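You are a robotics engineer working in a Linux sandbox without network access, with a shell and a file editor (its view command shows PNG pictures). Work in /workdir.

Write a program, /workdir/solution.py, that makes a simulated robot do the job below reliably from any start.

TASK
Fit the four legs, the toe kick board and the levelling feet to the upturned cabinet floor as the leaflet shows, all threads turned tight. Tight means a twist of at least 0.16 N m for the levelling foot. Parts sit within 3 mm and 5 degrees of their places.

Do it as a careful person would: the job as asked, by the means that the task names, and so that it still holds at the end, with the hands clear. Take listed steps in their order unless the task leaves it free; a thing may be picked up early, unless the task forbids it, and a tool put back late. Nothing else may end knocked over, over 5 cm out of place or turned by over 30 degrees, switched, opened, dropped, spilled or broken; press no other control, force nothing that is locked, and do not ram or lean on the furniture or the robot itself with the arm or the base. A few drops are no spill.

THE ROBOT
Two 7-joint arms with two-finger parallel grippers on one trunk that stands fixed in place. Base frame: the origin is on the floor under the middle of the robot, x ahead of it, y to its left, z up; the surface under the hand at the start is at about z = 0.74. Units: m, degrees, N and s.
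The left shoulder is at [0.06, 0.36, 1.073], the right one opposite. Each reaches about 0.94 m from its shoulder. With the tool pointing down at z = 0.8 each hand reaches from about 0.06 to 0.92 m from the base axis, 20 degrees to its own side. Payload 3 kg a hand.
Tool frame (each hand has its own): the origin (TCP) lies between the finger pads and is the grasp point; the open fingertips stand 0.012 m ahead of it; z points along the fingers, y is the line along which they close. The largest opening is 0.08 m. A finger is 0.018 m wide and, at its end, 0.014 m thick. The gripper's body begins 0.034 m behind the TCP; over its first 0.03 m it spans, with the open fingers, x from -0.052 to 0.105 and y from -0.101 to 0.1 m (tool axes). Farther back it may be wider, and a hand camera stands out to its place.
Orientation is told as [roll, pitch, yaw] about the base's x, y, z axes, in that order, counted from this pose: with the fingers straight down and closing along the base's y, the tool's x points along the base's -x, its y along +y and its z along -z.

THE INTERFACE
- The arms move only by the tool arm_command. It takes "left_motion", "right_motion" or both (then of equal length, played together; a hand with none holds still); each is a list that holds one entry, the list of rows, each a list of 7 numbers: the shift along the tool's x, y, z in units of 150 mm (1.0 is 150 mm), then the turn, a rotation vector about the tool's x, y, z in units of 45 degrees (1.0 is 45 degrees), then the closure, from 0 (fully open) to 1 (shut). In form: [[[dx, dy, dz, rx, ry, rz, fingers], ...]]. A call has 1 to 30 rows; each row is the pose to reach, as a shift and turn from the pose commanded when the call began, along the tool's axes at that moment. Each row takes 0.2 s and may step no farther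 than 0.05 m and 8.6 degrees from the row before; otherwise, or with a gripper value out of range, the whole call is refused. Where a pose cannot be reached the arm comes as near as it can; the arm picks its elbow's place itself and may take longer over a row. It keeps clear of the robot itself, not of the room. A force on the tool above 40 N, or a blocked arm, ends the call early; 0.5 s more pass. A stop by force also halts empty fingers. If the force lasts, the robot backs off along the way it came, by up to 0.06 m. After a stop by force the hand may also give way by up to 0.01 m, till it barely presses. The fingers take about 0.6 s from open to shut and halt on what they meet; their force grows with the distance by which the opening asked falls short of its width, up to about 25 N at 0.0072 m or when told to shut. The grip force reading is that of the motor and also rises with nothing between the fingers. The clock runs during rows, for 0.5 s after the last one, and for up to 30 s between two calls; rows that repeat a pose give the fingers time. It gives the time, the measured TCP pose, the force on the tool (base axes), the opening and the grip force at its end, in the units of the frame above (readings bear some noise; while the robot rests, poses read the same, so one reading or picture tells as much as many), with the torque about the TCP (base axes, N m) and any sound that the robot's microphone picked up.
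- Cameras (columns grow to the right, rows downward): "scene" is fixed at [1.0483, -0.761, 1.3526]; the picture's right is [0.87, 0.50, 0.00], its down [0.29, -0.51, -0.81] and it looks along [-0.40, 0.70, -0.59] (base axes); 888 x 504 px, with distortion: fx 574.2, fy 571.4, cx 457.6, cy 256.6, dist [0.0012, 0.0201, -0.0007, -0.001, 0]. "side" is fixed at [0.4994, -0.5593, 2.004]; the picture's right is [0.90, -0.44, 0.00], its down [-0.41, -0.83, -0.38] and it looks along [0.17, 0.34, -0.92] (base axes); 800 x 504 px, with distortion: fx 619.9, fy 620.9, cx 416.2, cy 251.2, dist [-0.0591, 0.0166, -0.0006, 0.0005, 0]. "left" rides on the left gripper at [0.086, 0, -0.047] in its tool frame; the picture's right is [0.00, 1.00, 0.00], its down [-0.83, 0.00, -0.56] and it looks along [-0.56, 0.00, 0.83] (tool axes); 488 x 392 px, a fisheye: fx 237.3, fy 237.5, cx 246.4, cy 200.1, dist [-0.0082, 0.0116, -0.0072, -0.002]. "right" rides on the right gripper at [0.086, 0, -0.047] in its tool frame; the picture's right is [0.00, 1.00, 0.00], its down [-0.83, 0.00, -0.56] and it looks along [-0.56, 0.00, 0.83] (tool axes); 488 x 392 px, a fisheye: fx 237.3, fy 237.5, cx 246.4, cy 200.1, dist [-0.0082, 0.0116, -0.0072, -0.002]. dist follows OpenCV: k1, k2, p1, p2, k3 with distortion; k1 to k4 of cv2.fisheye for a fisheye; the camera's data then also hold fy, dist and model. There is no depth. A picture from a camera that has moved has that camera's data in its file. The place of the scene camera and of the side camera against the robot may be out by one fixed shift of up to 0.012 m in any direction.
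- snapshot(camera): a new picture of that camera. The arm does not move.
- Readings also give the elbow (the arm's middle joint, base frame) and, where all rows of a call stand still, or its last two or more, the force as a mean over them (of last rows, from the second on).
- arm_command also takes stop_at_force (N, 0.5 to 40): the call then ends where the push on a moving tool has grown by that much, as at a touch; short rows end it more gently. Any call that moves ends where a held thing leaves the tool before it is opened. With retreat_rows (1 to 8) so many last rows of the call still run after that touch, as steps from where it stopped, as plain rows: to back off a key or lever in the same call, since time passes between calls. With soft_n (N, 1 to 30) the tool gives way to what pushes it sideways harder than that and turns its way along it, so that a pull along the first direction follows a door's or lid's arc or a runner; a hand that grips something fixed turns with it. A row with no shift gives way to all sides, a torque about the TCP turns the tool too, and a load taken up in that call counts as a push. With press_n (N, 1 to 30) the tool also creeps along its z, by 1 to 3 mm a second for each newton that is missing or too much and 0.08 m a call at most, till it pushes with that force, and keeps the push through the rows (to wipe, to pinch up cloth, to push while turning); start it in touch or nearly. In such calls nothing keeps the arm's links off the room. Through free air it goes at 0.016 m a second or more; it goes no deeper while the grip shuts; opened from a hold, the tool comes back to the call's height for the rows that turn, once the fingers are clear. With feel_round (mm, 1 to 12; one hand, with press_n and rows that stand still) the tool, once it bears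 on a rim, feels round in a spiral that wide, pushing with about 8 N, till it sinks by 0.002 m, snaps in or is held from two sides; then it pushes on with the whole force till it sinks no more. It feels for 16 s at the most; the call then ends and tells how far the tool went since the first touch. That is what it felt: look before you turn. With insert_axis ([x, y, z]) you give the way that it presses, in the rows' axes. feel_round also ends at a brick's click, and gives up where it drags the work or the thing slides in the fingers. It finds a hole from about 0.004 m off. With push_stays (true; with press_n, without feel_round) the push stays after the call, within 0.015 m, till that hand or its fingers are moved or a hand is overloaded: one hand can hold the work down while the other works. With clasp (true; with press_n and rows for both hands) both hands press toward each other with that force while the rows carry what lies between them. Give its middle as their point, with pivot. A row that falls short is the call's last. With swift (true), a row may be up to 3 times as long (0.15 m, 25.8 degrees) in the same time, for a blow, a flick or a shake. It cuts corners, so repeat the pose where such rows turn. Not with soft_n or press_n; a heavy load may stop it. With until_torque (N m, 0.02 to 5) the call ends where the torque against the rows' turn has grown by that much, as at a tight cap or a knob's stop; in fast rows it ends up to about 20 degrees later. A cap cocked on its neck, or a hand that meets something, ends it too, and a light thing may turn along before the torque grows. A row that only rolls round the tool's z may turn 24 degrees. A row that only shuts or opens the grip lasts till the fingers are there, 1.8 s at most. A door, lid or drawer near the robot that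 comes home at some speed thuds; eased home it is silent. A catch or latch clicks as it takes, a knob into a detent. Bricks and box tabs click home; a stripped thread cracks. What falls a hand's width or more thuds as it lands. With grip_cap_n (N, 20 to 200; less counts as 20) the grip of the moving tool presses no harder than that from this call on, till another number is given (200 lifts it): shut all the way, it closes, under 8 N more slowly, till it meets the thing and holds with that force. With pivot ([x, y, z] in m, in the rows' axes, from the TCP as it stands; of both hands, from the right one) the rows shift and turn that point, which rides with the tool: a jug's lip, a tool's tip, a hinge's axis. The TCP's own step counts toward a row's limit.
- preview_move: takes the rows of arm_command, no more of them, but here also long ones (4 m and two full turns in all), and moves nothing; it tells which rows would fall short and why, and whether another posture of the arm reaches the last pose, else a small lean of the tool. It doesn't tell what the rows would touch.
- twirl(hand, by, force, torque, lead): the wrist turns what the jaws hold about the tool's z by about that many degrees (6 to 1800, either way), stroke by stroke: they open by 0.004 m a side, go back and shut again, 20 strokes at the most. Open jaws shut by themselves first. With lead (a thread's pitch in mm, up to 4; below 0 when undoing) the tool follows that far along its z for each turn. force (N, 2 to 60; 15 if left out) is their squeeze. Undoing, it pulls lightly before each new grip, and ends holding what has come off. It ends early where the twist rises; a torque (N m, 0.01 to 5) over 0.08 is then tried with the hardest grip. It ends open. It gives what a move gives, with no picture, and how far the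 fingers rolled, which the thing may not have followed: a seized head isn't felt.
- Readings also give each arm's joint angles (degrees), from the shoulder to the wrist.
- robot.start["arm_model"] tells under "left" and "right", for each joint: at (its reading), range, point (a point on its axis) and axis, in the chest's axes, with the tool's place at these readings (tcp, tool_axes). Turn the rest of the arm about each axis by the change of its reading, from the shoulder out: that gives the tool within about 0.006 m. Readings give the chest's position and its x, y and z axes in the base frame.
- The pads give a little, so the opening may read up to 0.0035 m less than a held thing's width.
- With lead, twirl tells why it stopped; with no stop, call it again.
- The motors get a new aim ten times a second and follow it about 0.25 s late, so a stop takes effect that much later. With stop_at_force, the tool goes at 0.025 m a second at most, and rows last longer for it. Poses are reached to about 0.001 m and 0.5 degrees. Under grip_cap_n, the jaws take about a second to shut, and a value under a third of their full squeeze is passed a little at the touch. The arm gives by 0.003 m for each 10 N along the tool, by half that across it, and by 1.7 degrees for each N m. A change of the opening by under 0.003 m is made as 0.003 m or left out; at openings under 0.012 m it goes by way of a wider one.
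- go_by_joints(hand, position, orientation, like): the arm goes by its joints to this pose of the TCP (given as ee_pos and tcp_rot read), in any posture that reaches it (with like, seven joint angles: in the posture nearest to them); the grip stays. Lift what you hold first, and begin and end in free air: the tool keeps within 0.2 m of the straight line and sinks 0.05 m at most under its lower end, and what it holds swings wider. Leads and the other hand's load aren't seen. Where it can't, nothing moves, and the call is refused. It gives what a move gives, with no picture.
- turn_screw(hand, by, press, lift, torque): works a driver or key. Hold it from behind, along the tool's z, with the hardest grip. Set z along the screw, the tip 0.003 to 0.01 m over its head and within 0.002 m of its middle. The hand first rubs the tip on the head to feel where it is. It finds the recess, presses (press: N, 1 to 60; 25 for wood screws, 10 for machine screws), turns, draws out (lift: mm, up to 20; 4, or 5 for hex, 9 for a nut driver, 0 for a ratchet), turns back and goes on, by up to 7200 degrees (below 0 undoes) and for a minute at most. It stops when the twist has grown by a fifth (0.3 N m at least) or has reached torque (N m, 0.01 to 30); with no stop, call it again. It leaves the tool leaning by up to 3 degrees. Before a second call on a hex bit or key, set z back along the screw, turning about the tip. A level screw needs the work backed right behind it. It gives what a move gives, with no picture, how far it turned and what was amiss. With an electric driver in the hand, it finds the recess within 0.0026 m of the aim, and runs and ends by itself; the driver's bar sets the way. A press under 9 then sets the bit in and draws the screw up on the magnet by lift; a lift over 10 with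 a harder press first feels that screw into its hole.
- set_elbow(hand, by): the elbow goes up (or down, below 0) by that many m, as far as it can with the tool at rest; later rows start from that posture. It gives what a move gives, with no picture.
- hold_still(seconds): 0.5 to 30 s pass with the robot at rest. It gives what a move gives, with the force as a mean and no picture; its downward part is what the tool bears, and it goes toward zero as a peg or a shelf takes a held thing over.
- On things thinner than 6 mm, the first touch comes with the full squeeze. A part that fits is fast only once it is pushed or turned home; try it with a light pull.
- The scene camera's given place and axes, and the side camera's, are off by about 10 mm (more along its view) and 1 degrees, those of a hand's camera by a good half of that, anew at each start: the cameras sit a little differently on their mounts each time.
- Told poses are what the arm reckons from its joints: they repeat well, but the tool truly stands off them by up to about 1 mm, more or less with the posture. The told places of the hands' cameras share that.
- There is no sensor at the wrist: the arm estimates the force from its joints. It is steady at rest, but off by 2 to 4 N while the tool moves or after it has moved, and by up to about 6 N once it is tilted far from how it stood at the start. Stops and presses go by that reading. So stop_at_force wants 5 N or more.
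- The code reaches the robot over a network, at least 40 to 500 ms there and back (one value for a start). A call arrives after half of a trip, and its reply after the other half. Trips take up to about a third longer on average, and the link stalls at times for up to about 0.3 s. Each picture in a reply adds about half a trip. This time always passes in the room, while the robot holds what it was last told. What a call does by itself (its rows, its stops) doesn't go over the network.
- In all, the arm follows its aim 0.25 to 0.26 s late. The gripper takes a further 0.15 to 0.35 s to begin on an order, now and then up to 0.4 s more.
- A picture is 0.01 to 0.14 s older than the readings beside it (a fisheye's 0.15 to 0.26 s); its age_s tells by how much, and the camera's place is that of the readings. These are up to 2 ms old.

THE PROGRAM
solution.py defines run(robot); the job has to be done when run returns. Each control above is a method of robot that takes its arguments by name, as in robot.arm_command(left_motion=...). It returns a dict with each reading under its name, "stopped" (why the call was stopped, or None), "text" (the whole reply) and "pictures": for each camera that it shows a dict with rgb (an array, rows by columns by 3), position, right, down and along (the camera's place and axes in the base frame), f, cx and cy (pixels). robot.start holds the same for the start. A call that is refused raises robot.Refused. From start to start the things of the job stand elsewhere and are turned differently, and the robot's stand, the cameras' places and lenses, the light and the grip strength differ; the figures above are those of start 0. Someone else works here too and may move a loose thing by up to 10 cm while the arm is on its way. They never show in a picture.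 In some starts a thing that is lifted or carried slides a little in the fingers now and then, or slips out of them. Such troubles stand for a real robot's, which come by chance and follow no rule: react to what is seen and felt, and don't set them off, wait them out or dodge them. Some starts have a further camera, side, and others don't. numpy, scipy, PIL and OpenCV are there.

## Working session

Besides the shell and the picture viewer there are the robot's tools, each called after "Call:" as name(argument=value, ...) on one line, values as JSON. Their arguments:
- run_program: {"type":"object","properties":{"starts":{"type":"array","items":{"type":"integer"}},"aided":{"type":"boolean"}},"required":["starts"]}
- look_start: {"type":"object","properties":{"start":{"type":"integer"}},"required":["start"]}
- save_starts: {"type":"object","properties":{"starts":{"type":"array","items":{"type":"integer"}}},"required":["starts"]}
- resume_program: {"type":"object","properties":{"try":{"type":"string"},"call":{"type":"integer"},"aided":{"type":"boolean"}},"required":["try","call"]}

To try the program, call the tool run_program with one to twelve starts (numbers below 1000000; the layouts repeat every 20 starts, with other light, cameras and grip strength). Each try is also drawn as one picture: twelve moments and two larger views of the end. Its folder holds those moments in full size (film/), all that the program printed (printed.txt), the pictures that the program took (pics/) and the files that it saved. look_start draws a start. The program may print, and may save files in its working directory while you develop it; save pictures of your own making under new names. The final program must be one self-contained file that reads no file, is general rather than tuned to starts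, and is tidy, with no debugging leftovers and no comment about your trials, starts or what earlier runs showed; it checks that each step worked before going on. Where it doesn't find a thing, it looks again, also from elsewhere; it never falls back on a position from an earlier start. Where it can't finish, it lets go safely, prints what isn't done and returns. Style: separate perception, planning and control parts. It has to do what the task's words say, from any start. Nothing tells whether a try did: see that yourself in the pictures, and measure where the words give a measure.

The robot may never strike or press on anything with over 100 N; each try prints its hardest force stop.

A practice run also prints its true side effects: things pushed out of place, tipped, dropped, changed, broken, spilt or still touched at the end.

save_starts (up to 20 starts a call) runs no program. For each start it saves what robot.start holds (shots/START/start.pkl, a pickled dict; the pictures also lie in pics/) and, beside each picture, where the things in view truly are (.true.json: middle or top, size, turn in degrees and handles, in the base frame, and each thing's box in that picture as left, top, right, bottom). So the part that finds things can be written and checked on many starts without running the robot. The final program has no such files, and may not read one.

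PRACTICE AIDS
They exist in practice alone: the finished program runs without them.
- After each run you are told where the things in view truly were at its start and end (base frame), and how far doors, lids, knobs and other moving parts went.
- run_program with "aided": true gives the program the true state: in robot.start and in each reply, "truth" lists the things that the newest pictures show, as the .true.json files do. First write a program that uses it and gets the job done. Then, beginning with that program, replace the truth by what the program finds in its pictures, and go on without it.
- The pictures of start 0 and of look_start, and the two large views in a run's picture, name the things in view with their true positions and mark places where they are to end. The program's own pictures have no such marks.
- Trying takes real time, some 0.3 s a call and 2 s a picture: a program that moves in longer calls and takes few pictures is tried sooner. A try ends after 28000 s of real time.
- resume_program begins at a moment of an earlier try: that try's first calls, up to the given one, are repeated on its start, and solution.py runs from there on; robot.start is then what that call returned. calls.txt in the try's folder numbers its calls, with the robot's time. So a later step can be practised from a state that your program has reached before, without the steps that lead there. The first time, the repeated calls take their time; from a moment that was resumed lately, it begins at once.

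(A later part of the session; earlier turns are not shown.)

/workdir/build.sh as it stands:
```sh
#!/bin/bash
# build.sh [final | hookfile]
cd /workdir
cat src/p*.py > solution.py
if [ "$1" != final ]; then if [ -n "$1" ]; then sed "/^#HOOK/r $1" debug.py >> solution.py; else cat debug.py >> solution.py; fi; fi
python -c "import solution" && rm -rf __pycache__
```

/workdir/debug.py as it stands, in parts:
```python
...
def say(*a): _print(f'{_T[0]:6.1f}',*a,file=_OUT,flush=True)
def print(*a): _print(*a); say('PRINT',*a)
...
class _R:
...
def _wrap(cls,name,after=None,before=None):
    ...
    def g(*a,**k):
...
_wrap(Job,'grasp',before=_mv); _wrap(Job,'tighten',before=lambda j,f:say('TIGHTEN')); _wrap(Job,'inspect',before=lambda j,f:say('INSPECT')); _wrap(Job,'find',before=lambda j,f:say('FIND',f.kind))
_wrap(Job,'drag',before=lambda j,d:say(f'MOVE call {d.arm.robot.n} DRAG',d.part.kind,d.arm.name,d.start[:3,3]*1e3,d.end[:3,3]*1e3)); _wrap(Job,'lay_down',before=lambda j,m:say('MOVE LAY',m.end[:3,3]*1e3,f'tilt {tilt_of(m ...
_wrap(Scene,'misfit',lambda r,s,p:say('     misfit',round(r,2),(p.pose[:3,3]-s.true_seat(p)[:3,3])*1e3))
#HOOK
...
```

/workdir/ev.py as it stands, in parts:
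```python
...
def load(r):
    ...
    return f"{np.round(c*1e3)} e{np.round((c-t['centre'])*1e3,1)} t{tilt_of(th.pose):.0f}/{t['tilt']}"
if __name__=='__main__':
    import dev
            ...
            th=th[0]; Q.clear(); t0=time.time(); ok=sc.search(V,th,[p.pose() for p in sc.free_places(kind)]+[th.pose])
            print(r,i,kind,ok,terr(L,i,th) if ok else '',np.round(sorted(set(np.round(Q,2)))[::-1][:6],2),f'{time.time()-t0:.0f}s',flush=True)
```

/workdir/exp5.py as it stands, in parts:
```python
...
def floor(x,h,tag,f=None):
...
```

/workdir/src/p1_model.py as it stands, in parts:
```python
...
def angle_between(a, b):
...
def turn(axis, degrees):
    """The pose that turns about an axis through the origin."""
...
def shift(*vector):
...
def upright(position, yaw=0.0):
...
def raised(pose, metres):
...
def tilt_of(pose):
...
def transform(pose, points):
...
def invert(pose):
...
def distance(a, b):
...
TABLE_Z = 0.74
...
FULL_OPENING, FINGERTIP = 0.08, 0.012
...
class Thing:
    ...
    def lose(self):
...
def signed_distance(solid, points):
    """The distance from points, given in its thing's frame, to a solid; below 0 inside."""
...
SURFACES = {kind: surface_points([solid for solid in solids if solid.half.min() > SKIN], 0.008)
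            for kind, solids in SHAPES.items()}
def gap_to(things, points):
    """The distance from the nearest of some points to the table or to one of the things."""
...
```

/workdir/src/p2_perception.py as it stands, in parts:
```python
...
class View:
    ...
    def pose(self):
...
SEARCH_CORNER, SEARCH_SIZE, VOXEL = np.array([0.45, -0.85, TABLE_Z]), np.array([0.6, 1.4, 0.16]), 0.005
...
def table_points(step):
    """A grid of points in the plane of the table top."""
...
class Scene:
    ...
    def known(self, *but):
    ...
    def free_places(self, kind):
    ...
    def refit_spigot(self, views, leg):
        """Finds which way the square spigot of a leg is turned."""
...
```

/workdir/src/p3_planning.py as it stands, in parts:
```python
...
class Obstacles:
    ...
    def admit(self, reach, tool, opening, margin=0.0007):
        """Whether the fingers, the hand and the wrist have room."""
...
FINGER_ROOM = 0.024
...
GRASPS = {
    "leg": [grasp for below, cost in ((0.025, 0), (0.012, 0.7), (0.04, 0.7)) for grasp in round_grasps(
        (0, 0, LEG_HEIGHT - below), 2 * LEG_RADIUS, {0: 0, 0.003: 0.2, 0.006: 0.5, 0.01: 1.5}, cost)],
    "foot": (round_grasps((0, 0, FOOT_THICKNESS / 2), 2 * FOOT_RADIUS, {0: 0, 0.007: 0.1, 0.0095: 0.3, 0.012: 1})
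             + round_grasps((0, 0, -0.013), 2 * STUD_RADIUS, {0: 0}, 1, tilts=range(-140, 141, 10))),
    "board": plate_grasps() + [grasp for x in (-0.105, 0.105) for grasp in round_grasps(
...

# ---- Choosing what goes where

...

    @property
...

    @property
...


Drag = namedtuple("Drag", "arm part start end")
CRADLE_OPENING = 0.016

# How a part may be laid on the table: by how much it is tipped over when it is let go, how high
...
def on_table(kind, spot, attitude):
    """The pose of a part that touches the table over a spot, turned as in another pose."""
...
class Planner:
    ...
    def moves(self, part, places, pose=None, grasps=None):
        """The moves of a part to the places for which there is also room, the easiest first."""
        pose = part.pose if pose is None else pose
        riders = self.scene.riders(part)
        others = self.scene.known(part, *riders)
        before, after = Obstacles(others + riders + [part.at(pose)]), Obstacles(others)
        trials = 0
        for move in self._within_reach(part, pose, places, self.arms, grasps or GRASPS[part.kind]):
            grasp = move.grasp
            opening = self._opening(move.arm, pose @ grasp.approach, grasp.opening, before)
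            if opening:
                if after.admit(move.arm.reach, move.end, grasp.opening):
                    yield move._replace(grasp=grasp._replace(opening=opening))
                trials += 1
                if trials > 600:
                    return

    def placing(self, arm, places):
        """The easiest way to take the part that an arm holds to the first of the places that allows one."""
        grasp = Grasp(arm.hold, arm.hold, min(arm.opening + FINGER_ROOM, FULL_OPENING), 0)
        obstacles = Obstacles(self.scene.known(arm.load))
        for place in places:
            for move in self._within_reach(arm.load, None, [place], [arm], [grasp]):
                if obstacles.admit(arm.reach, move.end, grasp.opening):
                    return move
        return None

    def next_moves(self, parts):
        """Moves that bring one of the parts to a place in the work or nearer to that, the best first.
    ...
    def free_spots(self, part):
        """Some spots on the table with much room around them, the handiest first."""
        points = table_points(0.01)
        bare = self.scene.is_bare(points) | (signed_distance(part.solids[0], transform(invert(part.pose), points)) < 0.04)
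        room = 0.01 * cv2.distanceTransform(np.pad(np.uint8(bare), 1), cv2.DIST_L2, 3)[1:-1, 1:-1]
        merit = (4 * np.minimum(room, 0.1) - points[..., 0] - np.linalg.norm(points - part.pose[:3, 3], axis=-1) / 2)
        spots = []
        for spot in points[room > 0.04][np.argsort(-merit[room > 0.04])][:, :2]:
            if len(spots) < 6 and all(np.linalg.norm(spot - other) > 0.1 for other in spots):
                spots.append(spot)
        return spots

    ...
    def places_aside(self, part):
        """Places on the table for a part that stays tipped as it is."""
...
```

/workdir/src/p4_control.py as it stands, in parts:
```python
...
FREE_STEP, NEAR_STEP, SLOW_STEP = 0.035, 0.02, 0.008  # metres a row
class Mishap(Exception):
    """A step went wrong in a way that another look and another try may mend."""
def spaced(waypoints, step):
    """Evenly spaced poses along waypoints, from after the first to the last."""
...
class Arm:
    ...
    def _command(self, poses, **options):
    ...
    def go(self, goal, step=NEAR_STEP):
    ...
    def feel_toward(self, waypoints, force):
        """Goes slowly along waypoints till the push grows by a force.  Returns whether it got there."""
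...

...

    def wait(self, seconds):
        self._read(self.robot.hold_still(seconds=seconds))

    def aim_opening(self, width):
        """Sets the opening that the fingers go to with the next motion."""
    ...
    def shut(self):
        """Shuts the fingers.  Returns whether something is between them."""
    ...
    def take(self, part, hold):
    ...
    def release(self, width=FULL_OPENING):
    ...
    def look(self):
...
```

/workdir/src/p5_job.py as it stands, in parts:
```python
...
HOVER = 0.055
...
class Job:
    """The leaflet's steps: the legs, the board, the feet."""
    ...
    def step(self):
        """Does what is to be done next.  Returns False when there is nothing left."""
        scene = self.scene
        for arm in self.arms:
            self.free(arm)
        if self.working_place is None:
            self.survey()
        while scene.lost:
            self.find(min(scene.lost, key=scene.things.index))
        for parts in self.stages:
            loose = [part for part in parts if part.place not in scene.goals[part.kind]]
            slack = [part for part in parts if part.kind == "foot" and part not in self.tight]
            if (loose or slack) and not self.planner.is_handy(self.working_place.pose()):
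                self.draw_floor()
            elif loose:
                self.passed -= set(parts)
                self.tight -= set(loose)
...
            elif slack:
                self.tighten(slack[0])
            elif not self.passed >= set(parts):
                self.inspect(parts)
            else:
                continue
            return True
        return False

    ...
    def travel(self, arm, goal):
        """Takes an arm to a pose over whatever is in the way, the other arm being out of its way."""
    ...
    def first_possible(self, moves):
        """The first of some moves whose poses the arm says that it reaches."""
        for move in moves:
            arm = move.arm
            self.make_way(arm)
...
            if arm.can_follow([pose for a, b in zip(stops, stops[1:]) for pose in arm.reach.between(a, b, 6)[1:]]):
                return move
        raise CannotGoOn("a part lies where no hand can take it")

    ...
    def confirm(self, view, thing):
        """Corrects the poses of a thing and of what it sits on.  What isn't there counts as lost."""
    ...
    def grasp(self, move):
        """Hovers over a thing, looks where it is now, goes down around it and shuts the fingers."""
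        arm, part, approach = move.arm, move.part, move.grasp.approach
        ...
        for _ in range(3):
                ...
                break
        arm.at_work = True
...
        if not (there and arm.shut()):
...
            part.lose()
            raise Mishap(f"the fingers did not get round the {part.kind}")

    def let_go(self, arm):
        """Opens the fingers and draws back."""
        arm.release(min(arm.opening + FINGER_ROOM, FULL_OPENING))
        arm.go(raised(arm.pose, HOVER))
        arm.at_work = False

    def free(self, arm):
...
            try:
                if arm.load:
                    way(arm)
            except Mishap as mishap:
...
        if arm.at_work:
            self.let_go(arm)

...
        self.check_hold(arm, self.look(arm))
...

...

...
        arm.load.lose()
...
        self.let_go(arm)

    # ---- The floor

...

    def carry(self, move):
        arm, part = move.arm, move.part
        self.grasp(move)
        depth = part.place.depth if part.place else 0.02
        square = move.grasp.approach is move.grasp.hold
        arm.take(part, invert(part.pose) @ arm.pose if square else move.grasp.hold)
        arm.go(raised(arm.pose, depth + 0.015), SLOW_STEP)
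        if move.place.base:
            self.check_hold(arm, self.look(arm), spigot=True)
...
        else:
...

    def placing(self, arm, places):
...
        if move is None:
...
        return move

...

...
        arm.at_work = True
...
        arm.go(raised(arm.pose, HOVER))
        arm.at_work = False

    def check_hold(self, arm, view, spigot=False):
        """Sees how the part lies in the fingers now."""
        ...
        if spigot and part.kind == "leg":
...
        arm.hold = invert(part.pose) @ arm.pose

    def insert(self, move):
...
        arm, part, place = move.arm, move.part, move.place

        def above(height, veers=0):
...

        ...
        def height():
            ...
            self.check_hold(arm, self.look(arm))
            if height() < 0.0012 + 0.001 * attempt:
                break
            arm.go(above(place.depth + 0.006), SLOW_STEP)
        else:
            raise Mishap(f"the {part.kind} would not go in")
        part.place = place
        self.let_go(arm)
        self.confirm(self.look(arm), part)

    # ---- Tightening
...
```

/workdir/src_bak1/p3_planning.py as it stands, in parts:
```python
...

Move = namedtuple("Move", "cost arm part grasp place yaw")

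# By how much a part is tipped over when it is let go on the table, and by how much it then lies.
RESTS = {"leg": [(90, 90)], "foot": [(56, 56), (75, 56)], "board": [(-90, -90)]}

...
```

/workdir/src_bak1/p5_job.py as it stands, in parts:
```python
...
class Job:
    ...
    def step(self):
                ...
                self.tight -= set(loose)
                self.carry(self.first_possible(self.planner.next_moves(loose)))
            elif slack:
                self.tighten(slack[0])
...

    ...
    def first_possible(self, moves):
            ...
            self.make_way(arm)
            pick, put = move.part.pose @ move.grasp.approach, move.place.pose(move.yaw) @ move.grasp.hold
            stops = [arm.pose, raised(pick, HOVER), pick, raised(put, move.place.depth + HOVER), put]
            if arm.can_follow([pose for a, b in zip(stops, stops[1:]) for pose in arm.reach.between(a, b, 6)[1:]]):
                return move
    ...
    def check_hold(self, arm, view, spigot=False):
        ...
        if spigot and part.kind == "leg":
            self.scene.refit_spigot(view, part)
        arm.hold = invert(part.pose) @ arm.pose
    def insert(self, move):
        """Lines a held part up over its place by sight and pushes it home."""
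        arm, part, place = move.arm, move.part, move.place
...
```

View /workdir/pics/m.png

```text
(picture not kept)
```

```bash
cd /workdir && python - <<'EOF'
p='src/p5_job.py'; s=open(p).read()
s=s.replace('''                self.carry(self.first_possible(self.planner.next_moves(loose)))
''','''                move = self.first_possible(self.planner.next_moves(loose))
                (self.drag if isinstance(move, Drag) else self.carry)(move)
''')
s=s.replace('''            pick, put = move.part.pose @ move.grasp.approach, move.place.pose(move.yaw) @ move.grasp.hold
            stops = [arm.pose, raised(pick, HOVER), pick, raised(put, move.place.depth + HOVER), put]
''','''            stops = [arm.pose, raised(move.start, HOVER), move.start, raised(move.end, HOVER), move.end]
''')
a=s.index('        arm.at_work = True\n        there = arm.feel_toward'); b=s.index('    # ---- The floor')
s=s[:a]+'''        arm.at_work = True
        there = arm.feel_toward([goal], 10) or arm.feel_toward([goal], 12) or distance(arm.pose, goal) < 0.006
        if not (there and arm.shut()):
            self.planner.failed_tools.append(goal)
            part.lose()
            raise Mishap(f"the fingers did not get round the {part.kind}")

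    def let_go(self, arm):
        """Opens the fingers and draws back."""
        arm.release(min(arm.opening + FINGER_ROOM, FULL_OPENING))
        arm.go(raised(arm.pose, HOVER))
        arm.at_work = False

    def free(self, arm):
        """After a mishap: gets rid of what a hand still holds in the best way that works, and draws back."""
        for way in (self.put_back, self.put_aside, self.set_down):
            try:
                if arm.load:
                    way(arm)
            except Mishap as mishap:
                print("Trying another way:", mishap)
        if arm.at_work:
            self.let_go(arm)

    def put_back(self, arm):
        self.check_hold(arm, self.look(arm))
        self.insert(self.placing(arm, self.scene.free(self.scene.stands[arm.load.kind])))

    def put_aside(self, arm):
        self.lay_down(self.placing(arm, self.planner.places_aside(arm.load)))

    def set_down(self, arm, height=TABLE_Z + FINGERTIP):
        """Lowers a held part till it rests on something or the tool is at a height, and lets go."""
        arm.load.lose()
        goal = raised(arm.pose, height - arm.pose[2, 3])
        if not arm.feel_toward([goal], 8):
            arm.feel_toward([goal], 6)
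        self.let_go(arm)

'''+s[b:]
a=s.index('    def carry(self, move)'); b=s.index('    def check_hold')
s=s[:a]+'''    def carry(self, move):
        arm, part = move.arm, move.part
        self.grasp(move)
        depth = part.place.depth if part.place else 0.02
        square = move.grasp.approach is move.grasp.hold
        arm.take(part, invert(part.pose) @ arm.pose if square else move.grasp.hold)
        arm.go(raised(arm.pose, depth + 0.015), SLOW_STEP)
        if move.place.base:
            self.check_hold(arm, self.look(arm), spigot=True)
            self.insert(self.placing(arm, [move.place] + self.scene.free_places(part.kind)))
        else:
            self.lay_down(move)

    def placing(self, arm, places):
        move = self.planner.placing(arm, places)
        if move is None:
            raise Mishap(f"there is no way to put the {arm.load.kind} down as it is held")
        return move

    def lay_down(self, move):
        goal = move.place.pose(move.yaw) @ move.arm.hold
        self.travel(move.arm, raised(goal, 0.035))
        self.set_down(move.arm, goal[2, 3] - 0.001)

    def drag(self, drag):
        """Draws a part out of a corner with the fingertips pressed on top of it."""
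        arm = drag.arm
        arm.aim_opening(CRADLE_OPENING)
        self.travel(arm, raised(drag.start, 0.03))
        self.planner.failed_tools.append(drag.start)
        drag.part.lose()
        arm.at_work = True
        arm.feel_toward([raised(drag.start, -0.005)], 8)
        arm.press_toward(shift(drag.end[:3, 3] - drag.start[:3, 3]) @ arm.pose, 7)
        arm.go(raised(arm.pose, HOVER))
        arm.at_work = False

'''+s[b:]
s=s.replace("self.scene.refit_spigot(view, part)","self.scene.refit_spigot([view], part)")
s=s.replace('''        """Lines a held part up over its place by sight and pushes it home."""''','''        """Lines a held part up over its place by sight, pushes it home and lets go."""''')
s=s.replace('''            if height() < 0.0012 + 0.001 * attempt:
                part.place = place
                return
            arm.go(above(place.depth + 0.006), SLOW_STEP)
        raise Mishap(f"the {part.kind} would not go in")
''','''            if height() < 0.0012 + 0.001 * attempt:
                break
            arm.go(above(place.depth + 0.006), SLOW_STEP)
        else:
            raise Mishap(f"the {part.kind} would not go in")
        part.place = place
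        self.let_go(arm)
        self.confirm(self.look(arm), part)
''')
open(p,'w').write(s)

p='src/p4_control.py'; s=open(p).read()
s=s.replace('''    def wait(self, seconds):''','''    def press_toward(self, goal, force):
        """Goes slowly to a pose while it keeps pressing down with a force."""
        self._command(spaced([self.pose, goal], 0.004), press_n=force)

    def wait(self, seconds):''')
open(p,'w').write(s)

p='src/p3_planning.py'; s=open(p).read()
s=s.replace('''Move = namedtuple("Move", "cost arm part grasp place yaw")
Drag = namedtuple("Drag", "arm part start end")
CRADLE_OPENING = 0.016
''','''class Move(namedtuple("Move", "cost arm part grasp place yaw")):
    """A part taken by a grasp and put in a place.  Start and end are the tool's poses."""

    @property
    def start(self):
        return self.part.pose @ self.grasp.approach

    @property
    def end(self):
        return self.place.pose(self.yaw) @ self.grasp.hold


Drag = namedtuple("Drag", "arm part start end")
CRADLE_OPENING = 0.016
''')
s=s.replace("after.admit(move.arm.reach, move.place.pose(move.yaw) @ grasp.hold, grasp.opening)","after.admit(move.arm.reach, move.end, grasp.opening)")
s=s.replace("obstacles.admit(arm.reach, place.pose(move.yaw) @ arm.hold, grasp.opening)","obstacles.admit(arm.reach, move.end, grasp.opening)")
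s=s.replace("# ---- Choosing what goes where\n\nclass","# ---- Choosing what goes where\n\nclass")
open(p,'w').write(s)

p='debug.py'; s=open(p).read()
s=s.replace("_wrap(Scene,'misfit'","_wrap(Job,'drag',before=lambda j,d:say(f'MOVE call {d.arm.robot.n} DRAG',d.part.kind,d.arm.name,d.start[:3,3]*1e3,d.end[:3,3]*1e3)); _wrap(Job,'lay_down',before=lambda j,m:say('MOVE LAY',m.end[:3,3]*1e3,f'tilt {tilt_of(m.place.pose()):.0f}'))\n_wrap(Scene,'misfit'")
open(p,'w').write(s)
EOF
cat > t3.py <<'EOF'
# offline planner coverage for stray parts
from dev import *
import sys,pickle
class R: start=pickle.load(open('shots/0/start.pkl','rb'))
def mkjob():
    j=Job(R); sc=j.scene; sc.floor.pose=upright([.70,-.21,.758],-90); sc.rack.pose=upright([.76,.1,.77]); sc.holder.pose=upright([.76,-.5,.74],180)
    for t in sc.things: t.lost=False
    for ps in(sc.legs,sc.feet,[sc.board]):
        for p,pl in zip(ps,sc.stands[ps[0].kind]): p.pose,p.place=pl.pose(),pl
    P=table_points(VOXEL); sc.area=np.uint8(P[...,0]>.56)
    def is_bare(pts):
        ok=(pts[...,0]>.555)&(pts[...,0]<.96)
        for t in sc.known():
            for so in t.solids:
                for dz in (0,.02,.05): ok&=signed_distance(so,transform(invert(t.pose),pts+dz*Z))>.005
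        return ok
    sc.is_bare=is_bare
    return j,sc
def put(sc,part,k):
    pl=sc.goals[part.kind][k]; part.pose,part.place=pl.pose(),pl
def desc(m):
    if m is None: return 'NONE'
    a,b=m.start,m.end
    w='DRAG' if isinstance(m,Drag) else (m.place.base.kind if m.place.base else ('rough' if m.grasp.opening>=.068 and not any(m.grasp.hold is g.hold for g in GRASPS[m.part.kind]) else 'table'))
    return f"{w} {m.arm.name} tilt {angle_between(a[:3,2],-Z):.0f}->{angle_between(b[:3,2],-Z):.0f} to {np.round(b[:3,3]*1e3)}"
ORDER=[2,3,0,1]
def sample(rng,kind):
    j,sc=mkjob(); k=rng.integers(4)
    G=sc.goals['leg']; order=np.argsort([g.pose()[0,3]+g.pose()[1,3]*3 for g in G])
    if kind=='leg':
        for i in range(k): put(sc,sc.legs[i],order[i])
        part=sc.legs[k]
    else:
        for i in range(4): put(sc,sc.legs[i],order[i])
        part=sc.board
        if kind=='foot':
            put(sc,sc.board,0)
            for i in range(k): put(sc,sc.feet[i],i)
            part=sc.feet[k]
    part.place=None; others=sc.known(part)
    while True:
        xy=rng.uniform((.58,-.4),(.88,.12)) if kind!='board' else rng.uniform((.65,-.75),(.85,-.55))
        tip={'leg':[90,90,90,0],'foot':[56,56,180],'board':[-90,126,54]}[kind]
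        P=on_table(kind,xy,turn(Z,rng.uniform(0,360))@turn(X,rng.choice(tip))@turn(Z,rng.uniform(0,360)*(kind!='board')))
        for h in (0,.018,.03):
            Q=raised(P,h+.0005); pts=transform(Q,SURFACES[kind])
            sup={0:None,.018:sc.floor,.03:sc.rack}[h]
            if gap_to(others,pts)>0 and (sup is None or signed_distance(sup.solids[0],transform(invert(sup.pose),pts.mean(0)*[1,1,0]+[0,0,.74+h]))<1e-4): part.pose=raised(P,h); return j,sc,part,k
if __name__=='__main__':
    kind=sys.argv[1]
    for seed in range(int(sys.argv[2]),int(sys.argv[3])):
        j,sc,part,k=sample(np.random.default_rng(seed),kind); t0=time.time()
        loose=[p for p in sc.things if p.kind==kind and p.place not in sc.goals[kind]]
        m=next(j.planner.next_moves(loose),None)
        if m and m.part is not part: m=None
        print(seed,k,np.round(part.pose[:3,3]*1e3),f't{tilt_of(part.pose):.0f} h{np.degrees(np.arctan2(part.pose[1,2],part.pose[0,2])):.0f}',desc(m),f'{time.time()-t0:.0f}s',flush=True)
EOF
(timeout 500 python t3.py leg 0 24 > o1.txt 2>&1 &) ; timeout 500 python t3.py foot 0 24 > o2.txt 2>&1; sleep 5; cat o1.txt o2.txt
```

```text
0 3 [ 825. -399.  757.] t90 h-141 DRAG right tilt 0->0 to [ 840. -397.  785.] 2s
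1 1 [ 865. -325.  757.] t90 h-108 table right tilt 21->25 to [ 611. -670.  766.] 2s
2 3 [707. -71. 775.] t0 h0 floor right tilt 0->0 to [ 775. -105.  828.] 0s
3 3 [ 710. -151.  775.] t90 h-32 table right tilt 20->25 to [614. 289. 766.] 1s
4 2 [733. 108. 787.] t0 h0 floor right tilt 10->10 to [ 775. -105.  828.] 0s
5 2 [ 822. -132.  775.] t0 h0 floor right tilt 5->5 to [ 775. -105.  828.] 0s
6 1 [ 683. -208.  775.] t90 h45 floor right tilt 30->60 to [ 775. -315.  828.] 0s
7 3 [849.   3. 757.] t90 h-9 NONE 3s
8 2 [ 652. -266.  775.] t90 h-23 table right tilt 20->0 to [ 625. -719.  767.] 2s
9 1 [875.   8. 757.] t0 h0 floor right tilt 35->35 to [ 774. -318.  833.] 0s
10 3 [642.  31. 787.] t0 h0 floor right tilt 0->0 to [ 775. -105.  828.] 0s
11 0 [730. -87. 775.] t90 h-80 floor right tilt 50->40 to [ 774. -316.  843.] 1s
12 2 [ 864. -302.  757.] t90 h-25 table right tilt 21->20 to [ 627. -662.  759.] 2s
13 3 [864. -81. 757.] t0 h0 floor right tilt 20->20 to [ 774. -106.  831.] 0s
14 0 [688. -35. 757.] t0 h0 floor right tilt 0->0 to [ 625. -315.  828.] 2s
15 3 [624. -26. 757.] t90 h34 table left tilt 6->15 to [633. 292. 766.] 1s
16 2 [586.  55. 757.] t0 h0 floor right tilt 0->0 to [ 775. -105.  828.] 1s
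17 2 [ 750. -277.  775.] t90 h147 table right tilt 20->15 to [ 624. -661.  766.] 2s
18 3 [ 795. -254.  775.] t90 h-60 DRAG right tilt 20->20 to [ 837. -243.  803.] 3s
19 2 [ 858. -258.  757.] t90 h-68 rough right tilt 15->15 to [ 684. -686.  761.] 2s
20 3 [ 718. -337.  775.] t90 h98 floor right tilt 50->40 to [ 773. -106.  830.] 0s
21 1 [762. -31. 757.] t0 h0 floor right tilt 0->0 to [ 775. -315.  828.] 1s
22 3 [ 854. -197.  757.] t90 h-23 table right tilt 22->25 to [ 627. -659.  766.] 1s
23 0 [ 705. -218.  775.] t90 h-67 floor right tilt 40->50 to [ 773. -316.  830.] 1s
0 3 [ 825. -399.  761.] t56 h-141 DRAG right tilt 20->20 to [ 870. -422.  800.] 4s
1 1 [ 865. -325.  761.] t56 h-108 NONE 4s
2 3 [707. -71. 771.] t180 h-102 NONE 5s
3 3 [ 710. -151.  771.] t180 h-32 rough right tilt 0->0 to [ 665. -745.  755.] 3s
4 2 [733. 108. 783.] t180 h-61 table left tilt 40->60 to [670. 273. 782.] 1s
5 2 [ 695. -188.  778.] t56 h-74 leg right tilt 13->50 to [ 775. -105.  871.] 1s
6 1 [ 683. -208.  778.] t56 h45 rough right tilt 0->0 to [ 616. -536.  761.] 5s
7 3 [849.   3. 761.] t56 h-9 NONE 3s
8 2 [ 876. -234.  761.] t56 h-166 NONE 4s
9 1 [ 857. -353.  753.] t180 h43 NONE 2s
10 3 [642.  31. 783.] t180 h-36 table left tilt 40->60 to [670. 273. 782.] 1s
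11 0 [730. -87. 778.] t56 h-80 DRAG right tilt 0->0 to [728. -35. 818.] 3s
12 2 [ 864. -302.  760.] t56 h-25 NONE 2s
13 3 [864. -81. 753.] t180 h-89 NONE 1s
14 0 [745.  -4. 753.] t180 h168 rough left tilt 0->0 to [765. 395. 755.] 1s
15 3 [624. -26. 753.] t180 h34 NONE 2s
16 2 [ 709. -351.  779.] t56 h35 NONE 4s
17 2 [ 696. -177.  778.] t56 h130 leg right tilt 20->50 to [ 619. -109.  878.] 1s
18 3 [674. -17. 761.] t56 h-123 leg left tilt 7->50 to [ 775. -105.  871.] 0s
19 2 [ 858. -258.  761.] t56 h-68 NONE 2s
20 3 [ 718. -337.  778.] t56 h98 NONE 4s
21 1 [762. -31. 753.] t180 h-58 NONE 2s
22 3 [876.  43. 791.] t56 h-149 leg left tilt 33->25 to [ 772. -104.  878.] 0s
23 0 [ 705. -218.  771.] t180 h-67 rough right tilt 0->0 to [ 665. -745.  755.] 2s
```

```bash
cd /workdir && python - <<'EOF'
p='src/p3_planning.py'; s=open(p).read()
s=s.replace('''        merit = (4 * np.minimum(room, 0.1) - points[..., 0] - np.linalg.norm(points - part.pose[:3, 3], axis=-1) / 2)
''','''        merit = (4 * np.minimum(room, 0.1) - np.abs(points[..., 0] - HANDY_DISTANCE)
                 - np.linalg.norm(points - part.pose[:3, 3], axis=-1) / 2)
''')
s=s.replace("CRADLE_OPENING = 0.016\n","CRADLE_OPENING, HANDY_DISTANCE = 0.016, 0.68\n")
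open(p,'w').write(s)
EOF
./build.sh
```

```text
(no output)
```

Call:
run_program(starts=[14,15,26,3], aided=true)

```text
start 14: the program ran to its end; ended at 882 s after 306 calls; force stops 0; side effects: none; picture: runs/020_start14/film.png
truly, at the start (base frame, m): cabinet floor middle [0.742, -0.221, 0.76], turned -72.0 degrees; cabinet leg middle [0.655, 0.135, 0.798], turned -90.0 degrees; cabinet leg middle [0.725, 0.135, 0.798], turned -90.0 degrees; cabinet leg middle [0.795, 0.135, 0.798], turned -90.0 degrees; cabinet leg middle [0.865, 0.135, 0.798], turned -90.0 degrees; toe kick board middle [0.76, -0.473, 0.794], turned 180.0 degrees; levelling foot middle [0.655, 0.065, 0.765], turned -90.0 degrees; levelling foot middle [0.725, 0.065, 0.765], turned -90.0 degrees; levelling foot middle [0.795, 0.065, 0.765], turned -90.0 degrees; levelling foot middle [0.865, 0.065, 0.765], turned -90.0 degrees
truly, at the end (base frame, m): cabinet floor middle [0.697, -0.218, 0.76], turned -90.0 degrees; cabinet leg middle [0.622, -0.323, 0.808], turned -90.0 degrees; cabinet leg middle [0.772, -0.323, 0.808], turned -89.0 degrees; cabinet leg middle [0.622, -0.113, 0.808], turned -89.0 degrees; cabinet leg middle [0.771, -0.112, 0.808], turned -89.0 degrees; toe kick board middle [0.784, -0.217, 0.804], turned -90.0 degrees; levelling foot middle [0.772, -0.323, 0.848], turned -105.0 degrees; levelling foot middle [0.622, -0.323, 0.848], turned -117.0 degrees; levelling foot middle [0.622, -0.113, 0.848], turned -89.0 degrees; levelling foot middle [0.771, -0.112, 0.848], turned -89.0 degrees
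Trying again: the foot left the fingers

start 15: the program ran to its end; ended at 878 s after 292 calls; force stops 0; side effects: none; picture: runs/020_start15/film.png
truly, at the start (base frame, m): cabinet floor middle [0.767, -0.201, 0.76], turned -114.0 degrees; cabinet leg middle [0.655, 0.135, 0.798], turned -90.0 degrees; cabinet leg middle [0.725, 0.135, 0.798], turned -90.0 degrees; cabinet leg middle [0.795, 0.135, 0.798], turned -90.0 degrees; cabinet leg middle [0.865, 0.135, 0.798], turned -90.0 degrees; toe kick board middle [0.76, -0.473, 0.794], turned 180.0 degrees; levelling foot middle [0.655, 0.065, 0.765], turned -90.0 degrees; levelling foot middle [0.725, 0.065, 0.765], turned -90.0 degrees; levelling foot middle [0.795, 0.065, 0.765], turned -90.0 degrees; levelling foot middle [0.865, 0.065, 0.765], turned -90.0 degrees
truly, at the end (base frame, m): cabinet floor middle [0.706, -0.22, 0.76], turned -95.0 degrees; cabinet leg middle [0.772, -0.331, 0.808], turned -95.0 degrees; cabinet leg middle [0.791, -0.123, 0.808], turned -96.0 degrees; cabinet leg middle [0.642, -0.108, 0.808], turned -94.0 degrees; cabinet leg middle [0.622, -0.318, 0.808], turned -96.0 degrees; toe kick board middle [0.794, -0.228, 0.804], turned -95.0 degrees; levelling foot middle [0.622, -0.318, 0.848], turned -125.0 degrees; levelling foot middle [0.772, -0.331, 0.848], turned -124.0 degrees; levelling foot middle [0.642, -0.108, 0.848], turned -125.0 degrees; levelling foot middle [0.791, -0.123, 0.848], turned -99.0 degrees

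start 26: the program ran to its end; ended at 872 s after 375 calls; force stops 0; side effects: none; picture: runs/020_start26/film.png
truly, at the start (base frame, m): cabinet floor middle [0.746, -0.179, 0.76], turned -87.0 degrees; cabinet leg middle [0.655, 0.135, 0.798], turned -90.0 degrees; cabinet leg middle [0.725, 0.135, 0.798], turned -90.0 degrees; cabinet leg middle [0.795, 0.135, 0.798], turned -90.0 degrees; cabinet leg middle [0.865, 0.135, 0.798], turned -90.0 degrees; toe kick board middle [0.76, -0.473, 0.794], turned 180.0 degrees; levelling foot middle [0.655, 0.065, 0.765], turned -90.0 degrees; levelling foot middle [0.725, 0.065, 0.765], turned -90.0 degrees; levelling foot middle [0.795, 0.065, 0.765], turned -90.0 degrees; levelling foot middle [0.865, 0.065, 0.765], turned -90.0 degrees
truly, at the end (base frame, m): cabinet floor middle [0.696, -0.203, 0.76], turned -90.0 degrees; cabinet leg middle [0.77, -0.308, 0.808], turned -92.0 degrees; cabinet leg middle [0.62, -0.308, 0.808], turned -90.0 degrees; cabinet leg middle [0.771, -0.098, 0.808], turned -90.0 degrees; cabinet leg middle [0.621, -0.098, 0.808], turned -89.0 degrees; toe kick board middle [0.868, -0.443, 0.775], turned 156.0 degrees; levelling foot middle [0.655, 0.065, 0.765], turned -90.0 degrees; levelling foot middle [0.725, 0.065, 0.765], turned -90.0 degrees; levelling foot middle [0.795, 0.065, 0.765], turned -90.0 degrees; levelling foot middle [0.865, 0.065, 0.765], turned -90.0 degrees
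Trying again: the leg would not go in
Trying again: the board is not where it was
Trying again: the board left the fingers
Trying again: the board left the fingers
Not done, since a part lies where no hand can take it: 1 x board, 4 x foot

start 3: the program ran to its end; ended at 890 s after 297 calls; force stops 0; side effects: none; picture: runs/020_start3/film.png
truly, at the start (base frame, m): cabinet floor middle [0.764, -0.153, 0.76], turned -103.0 degrees; cabinet leg middle [0.655, 0.135, 0.798], turned -90.0 degrees; cabinet leg middle [0.725, 0.135, 0.798], turned -90.0 degrees; cabinet leg middle [0.795, 0.135, 0.798], turned -90.0 degrees; cabinet leg middle [0.865, 0.135, 0.798], turned -90.0 degrees; toe kick board middle [0.76, -0.473, 0.794], turned 180.0 degrees; levelling foot middle [0.655, 0.065, 0.765], turned -90.0 degrees; levelling foot middle [0.725, 0.065, 0.765], turned -90.0 degrees; levelling foot middle [0.795, 0.065, 0.765], turned -90.0 degrees; levelling foot middle [0.865, 0.065, 0.765], turned -90.0 degrees
truly, at the end (base frame, m): cabinet floor middle [0.694, -0.199, 0.76], turned -91.0 degrees; cabinet leg middle [0.617, -0.303, 0.808], turned -92.0 degrees; cabinet leg middle [0.767, -0.305, 0.808], turned -92.0 degrees; cabinet leg middle [0.621, -0.093, 0.808], turned -91.0 degrees; cabinet leg middle [0.771, -0.096, 0.808], turned -92.0 degrees; toe kick board middle [0.782, -0.2, 0.804], turned -91.0 degrees; levelling foot middle [0.617, -0.303, 0.848], turned -122.0 degrees; levelling foot middle [0.767, -0.305, 0.848], turned -120.0 degrees; levelling foot middle [0.621, -0.093, 0.848], turned -121.0 degrees; levelling foot middle [0.771, -0.096, 0.848], turned -122.0 degrees
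```

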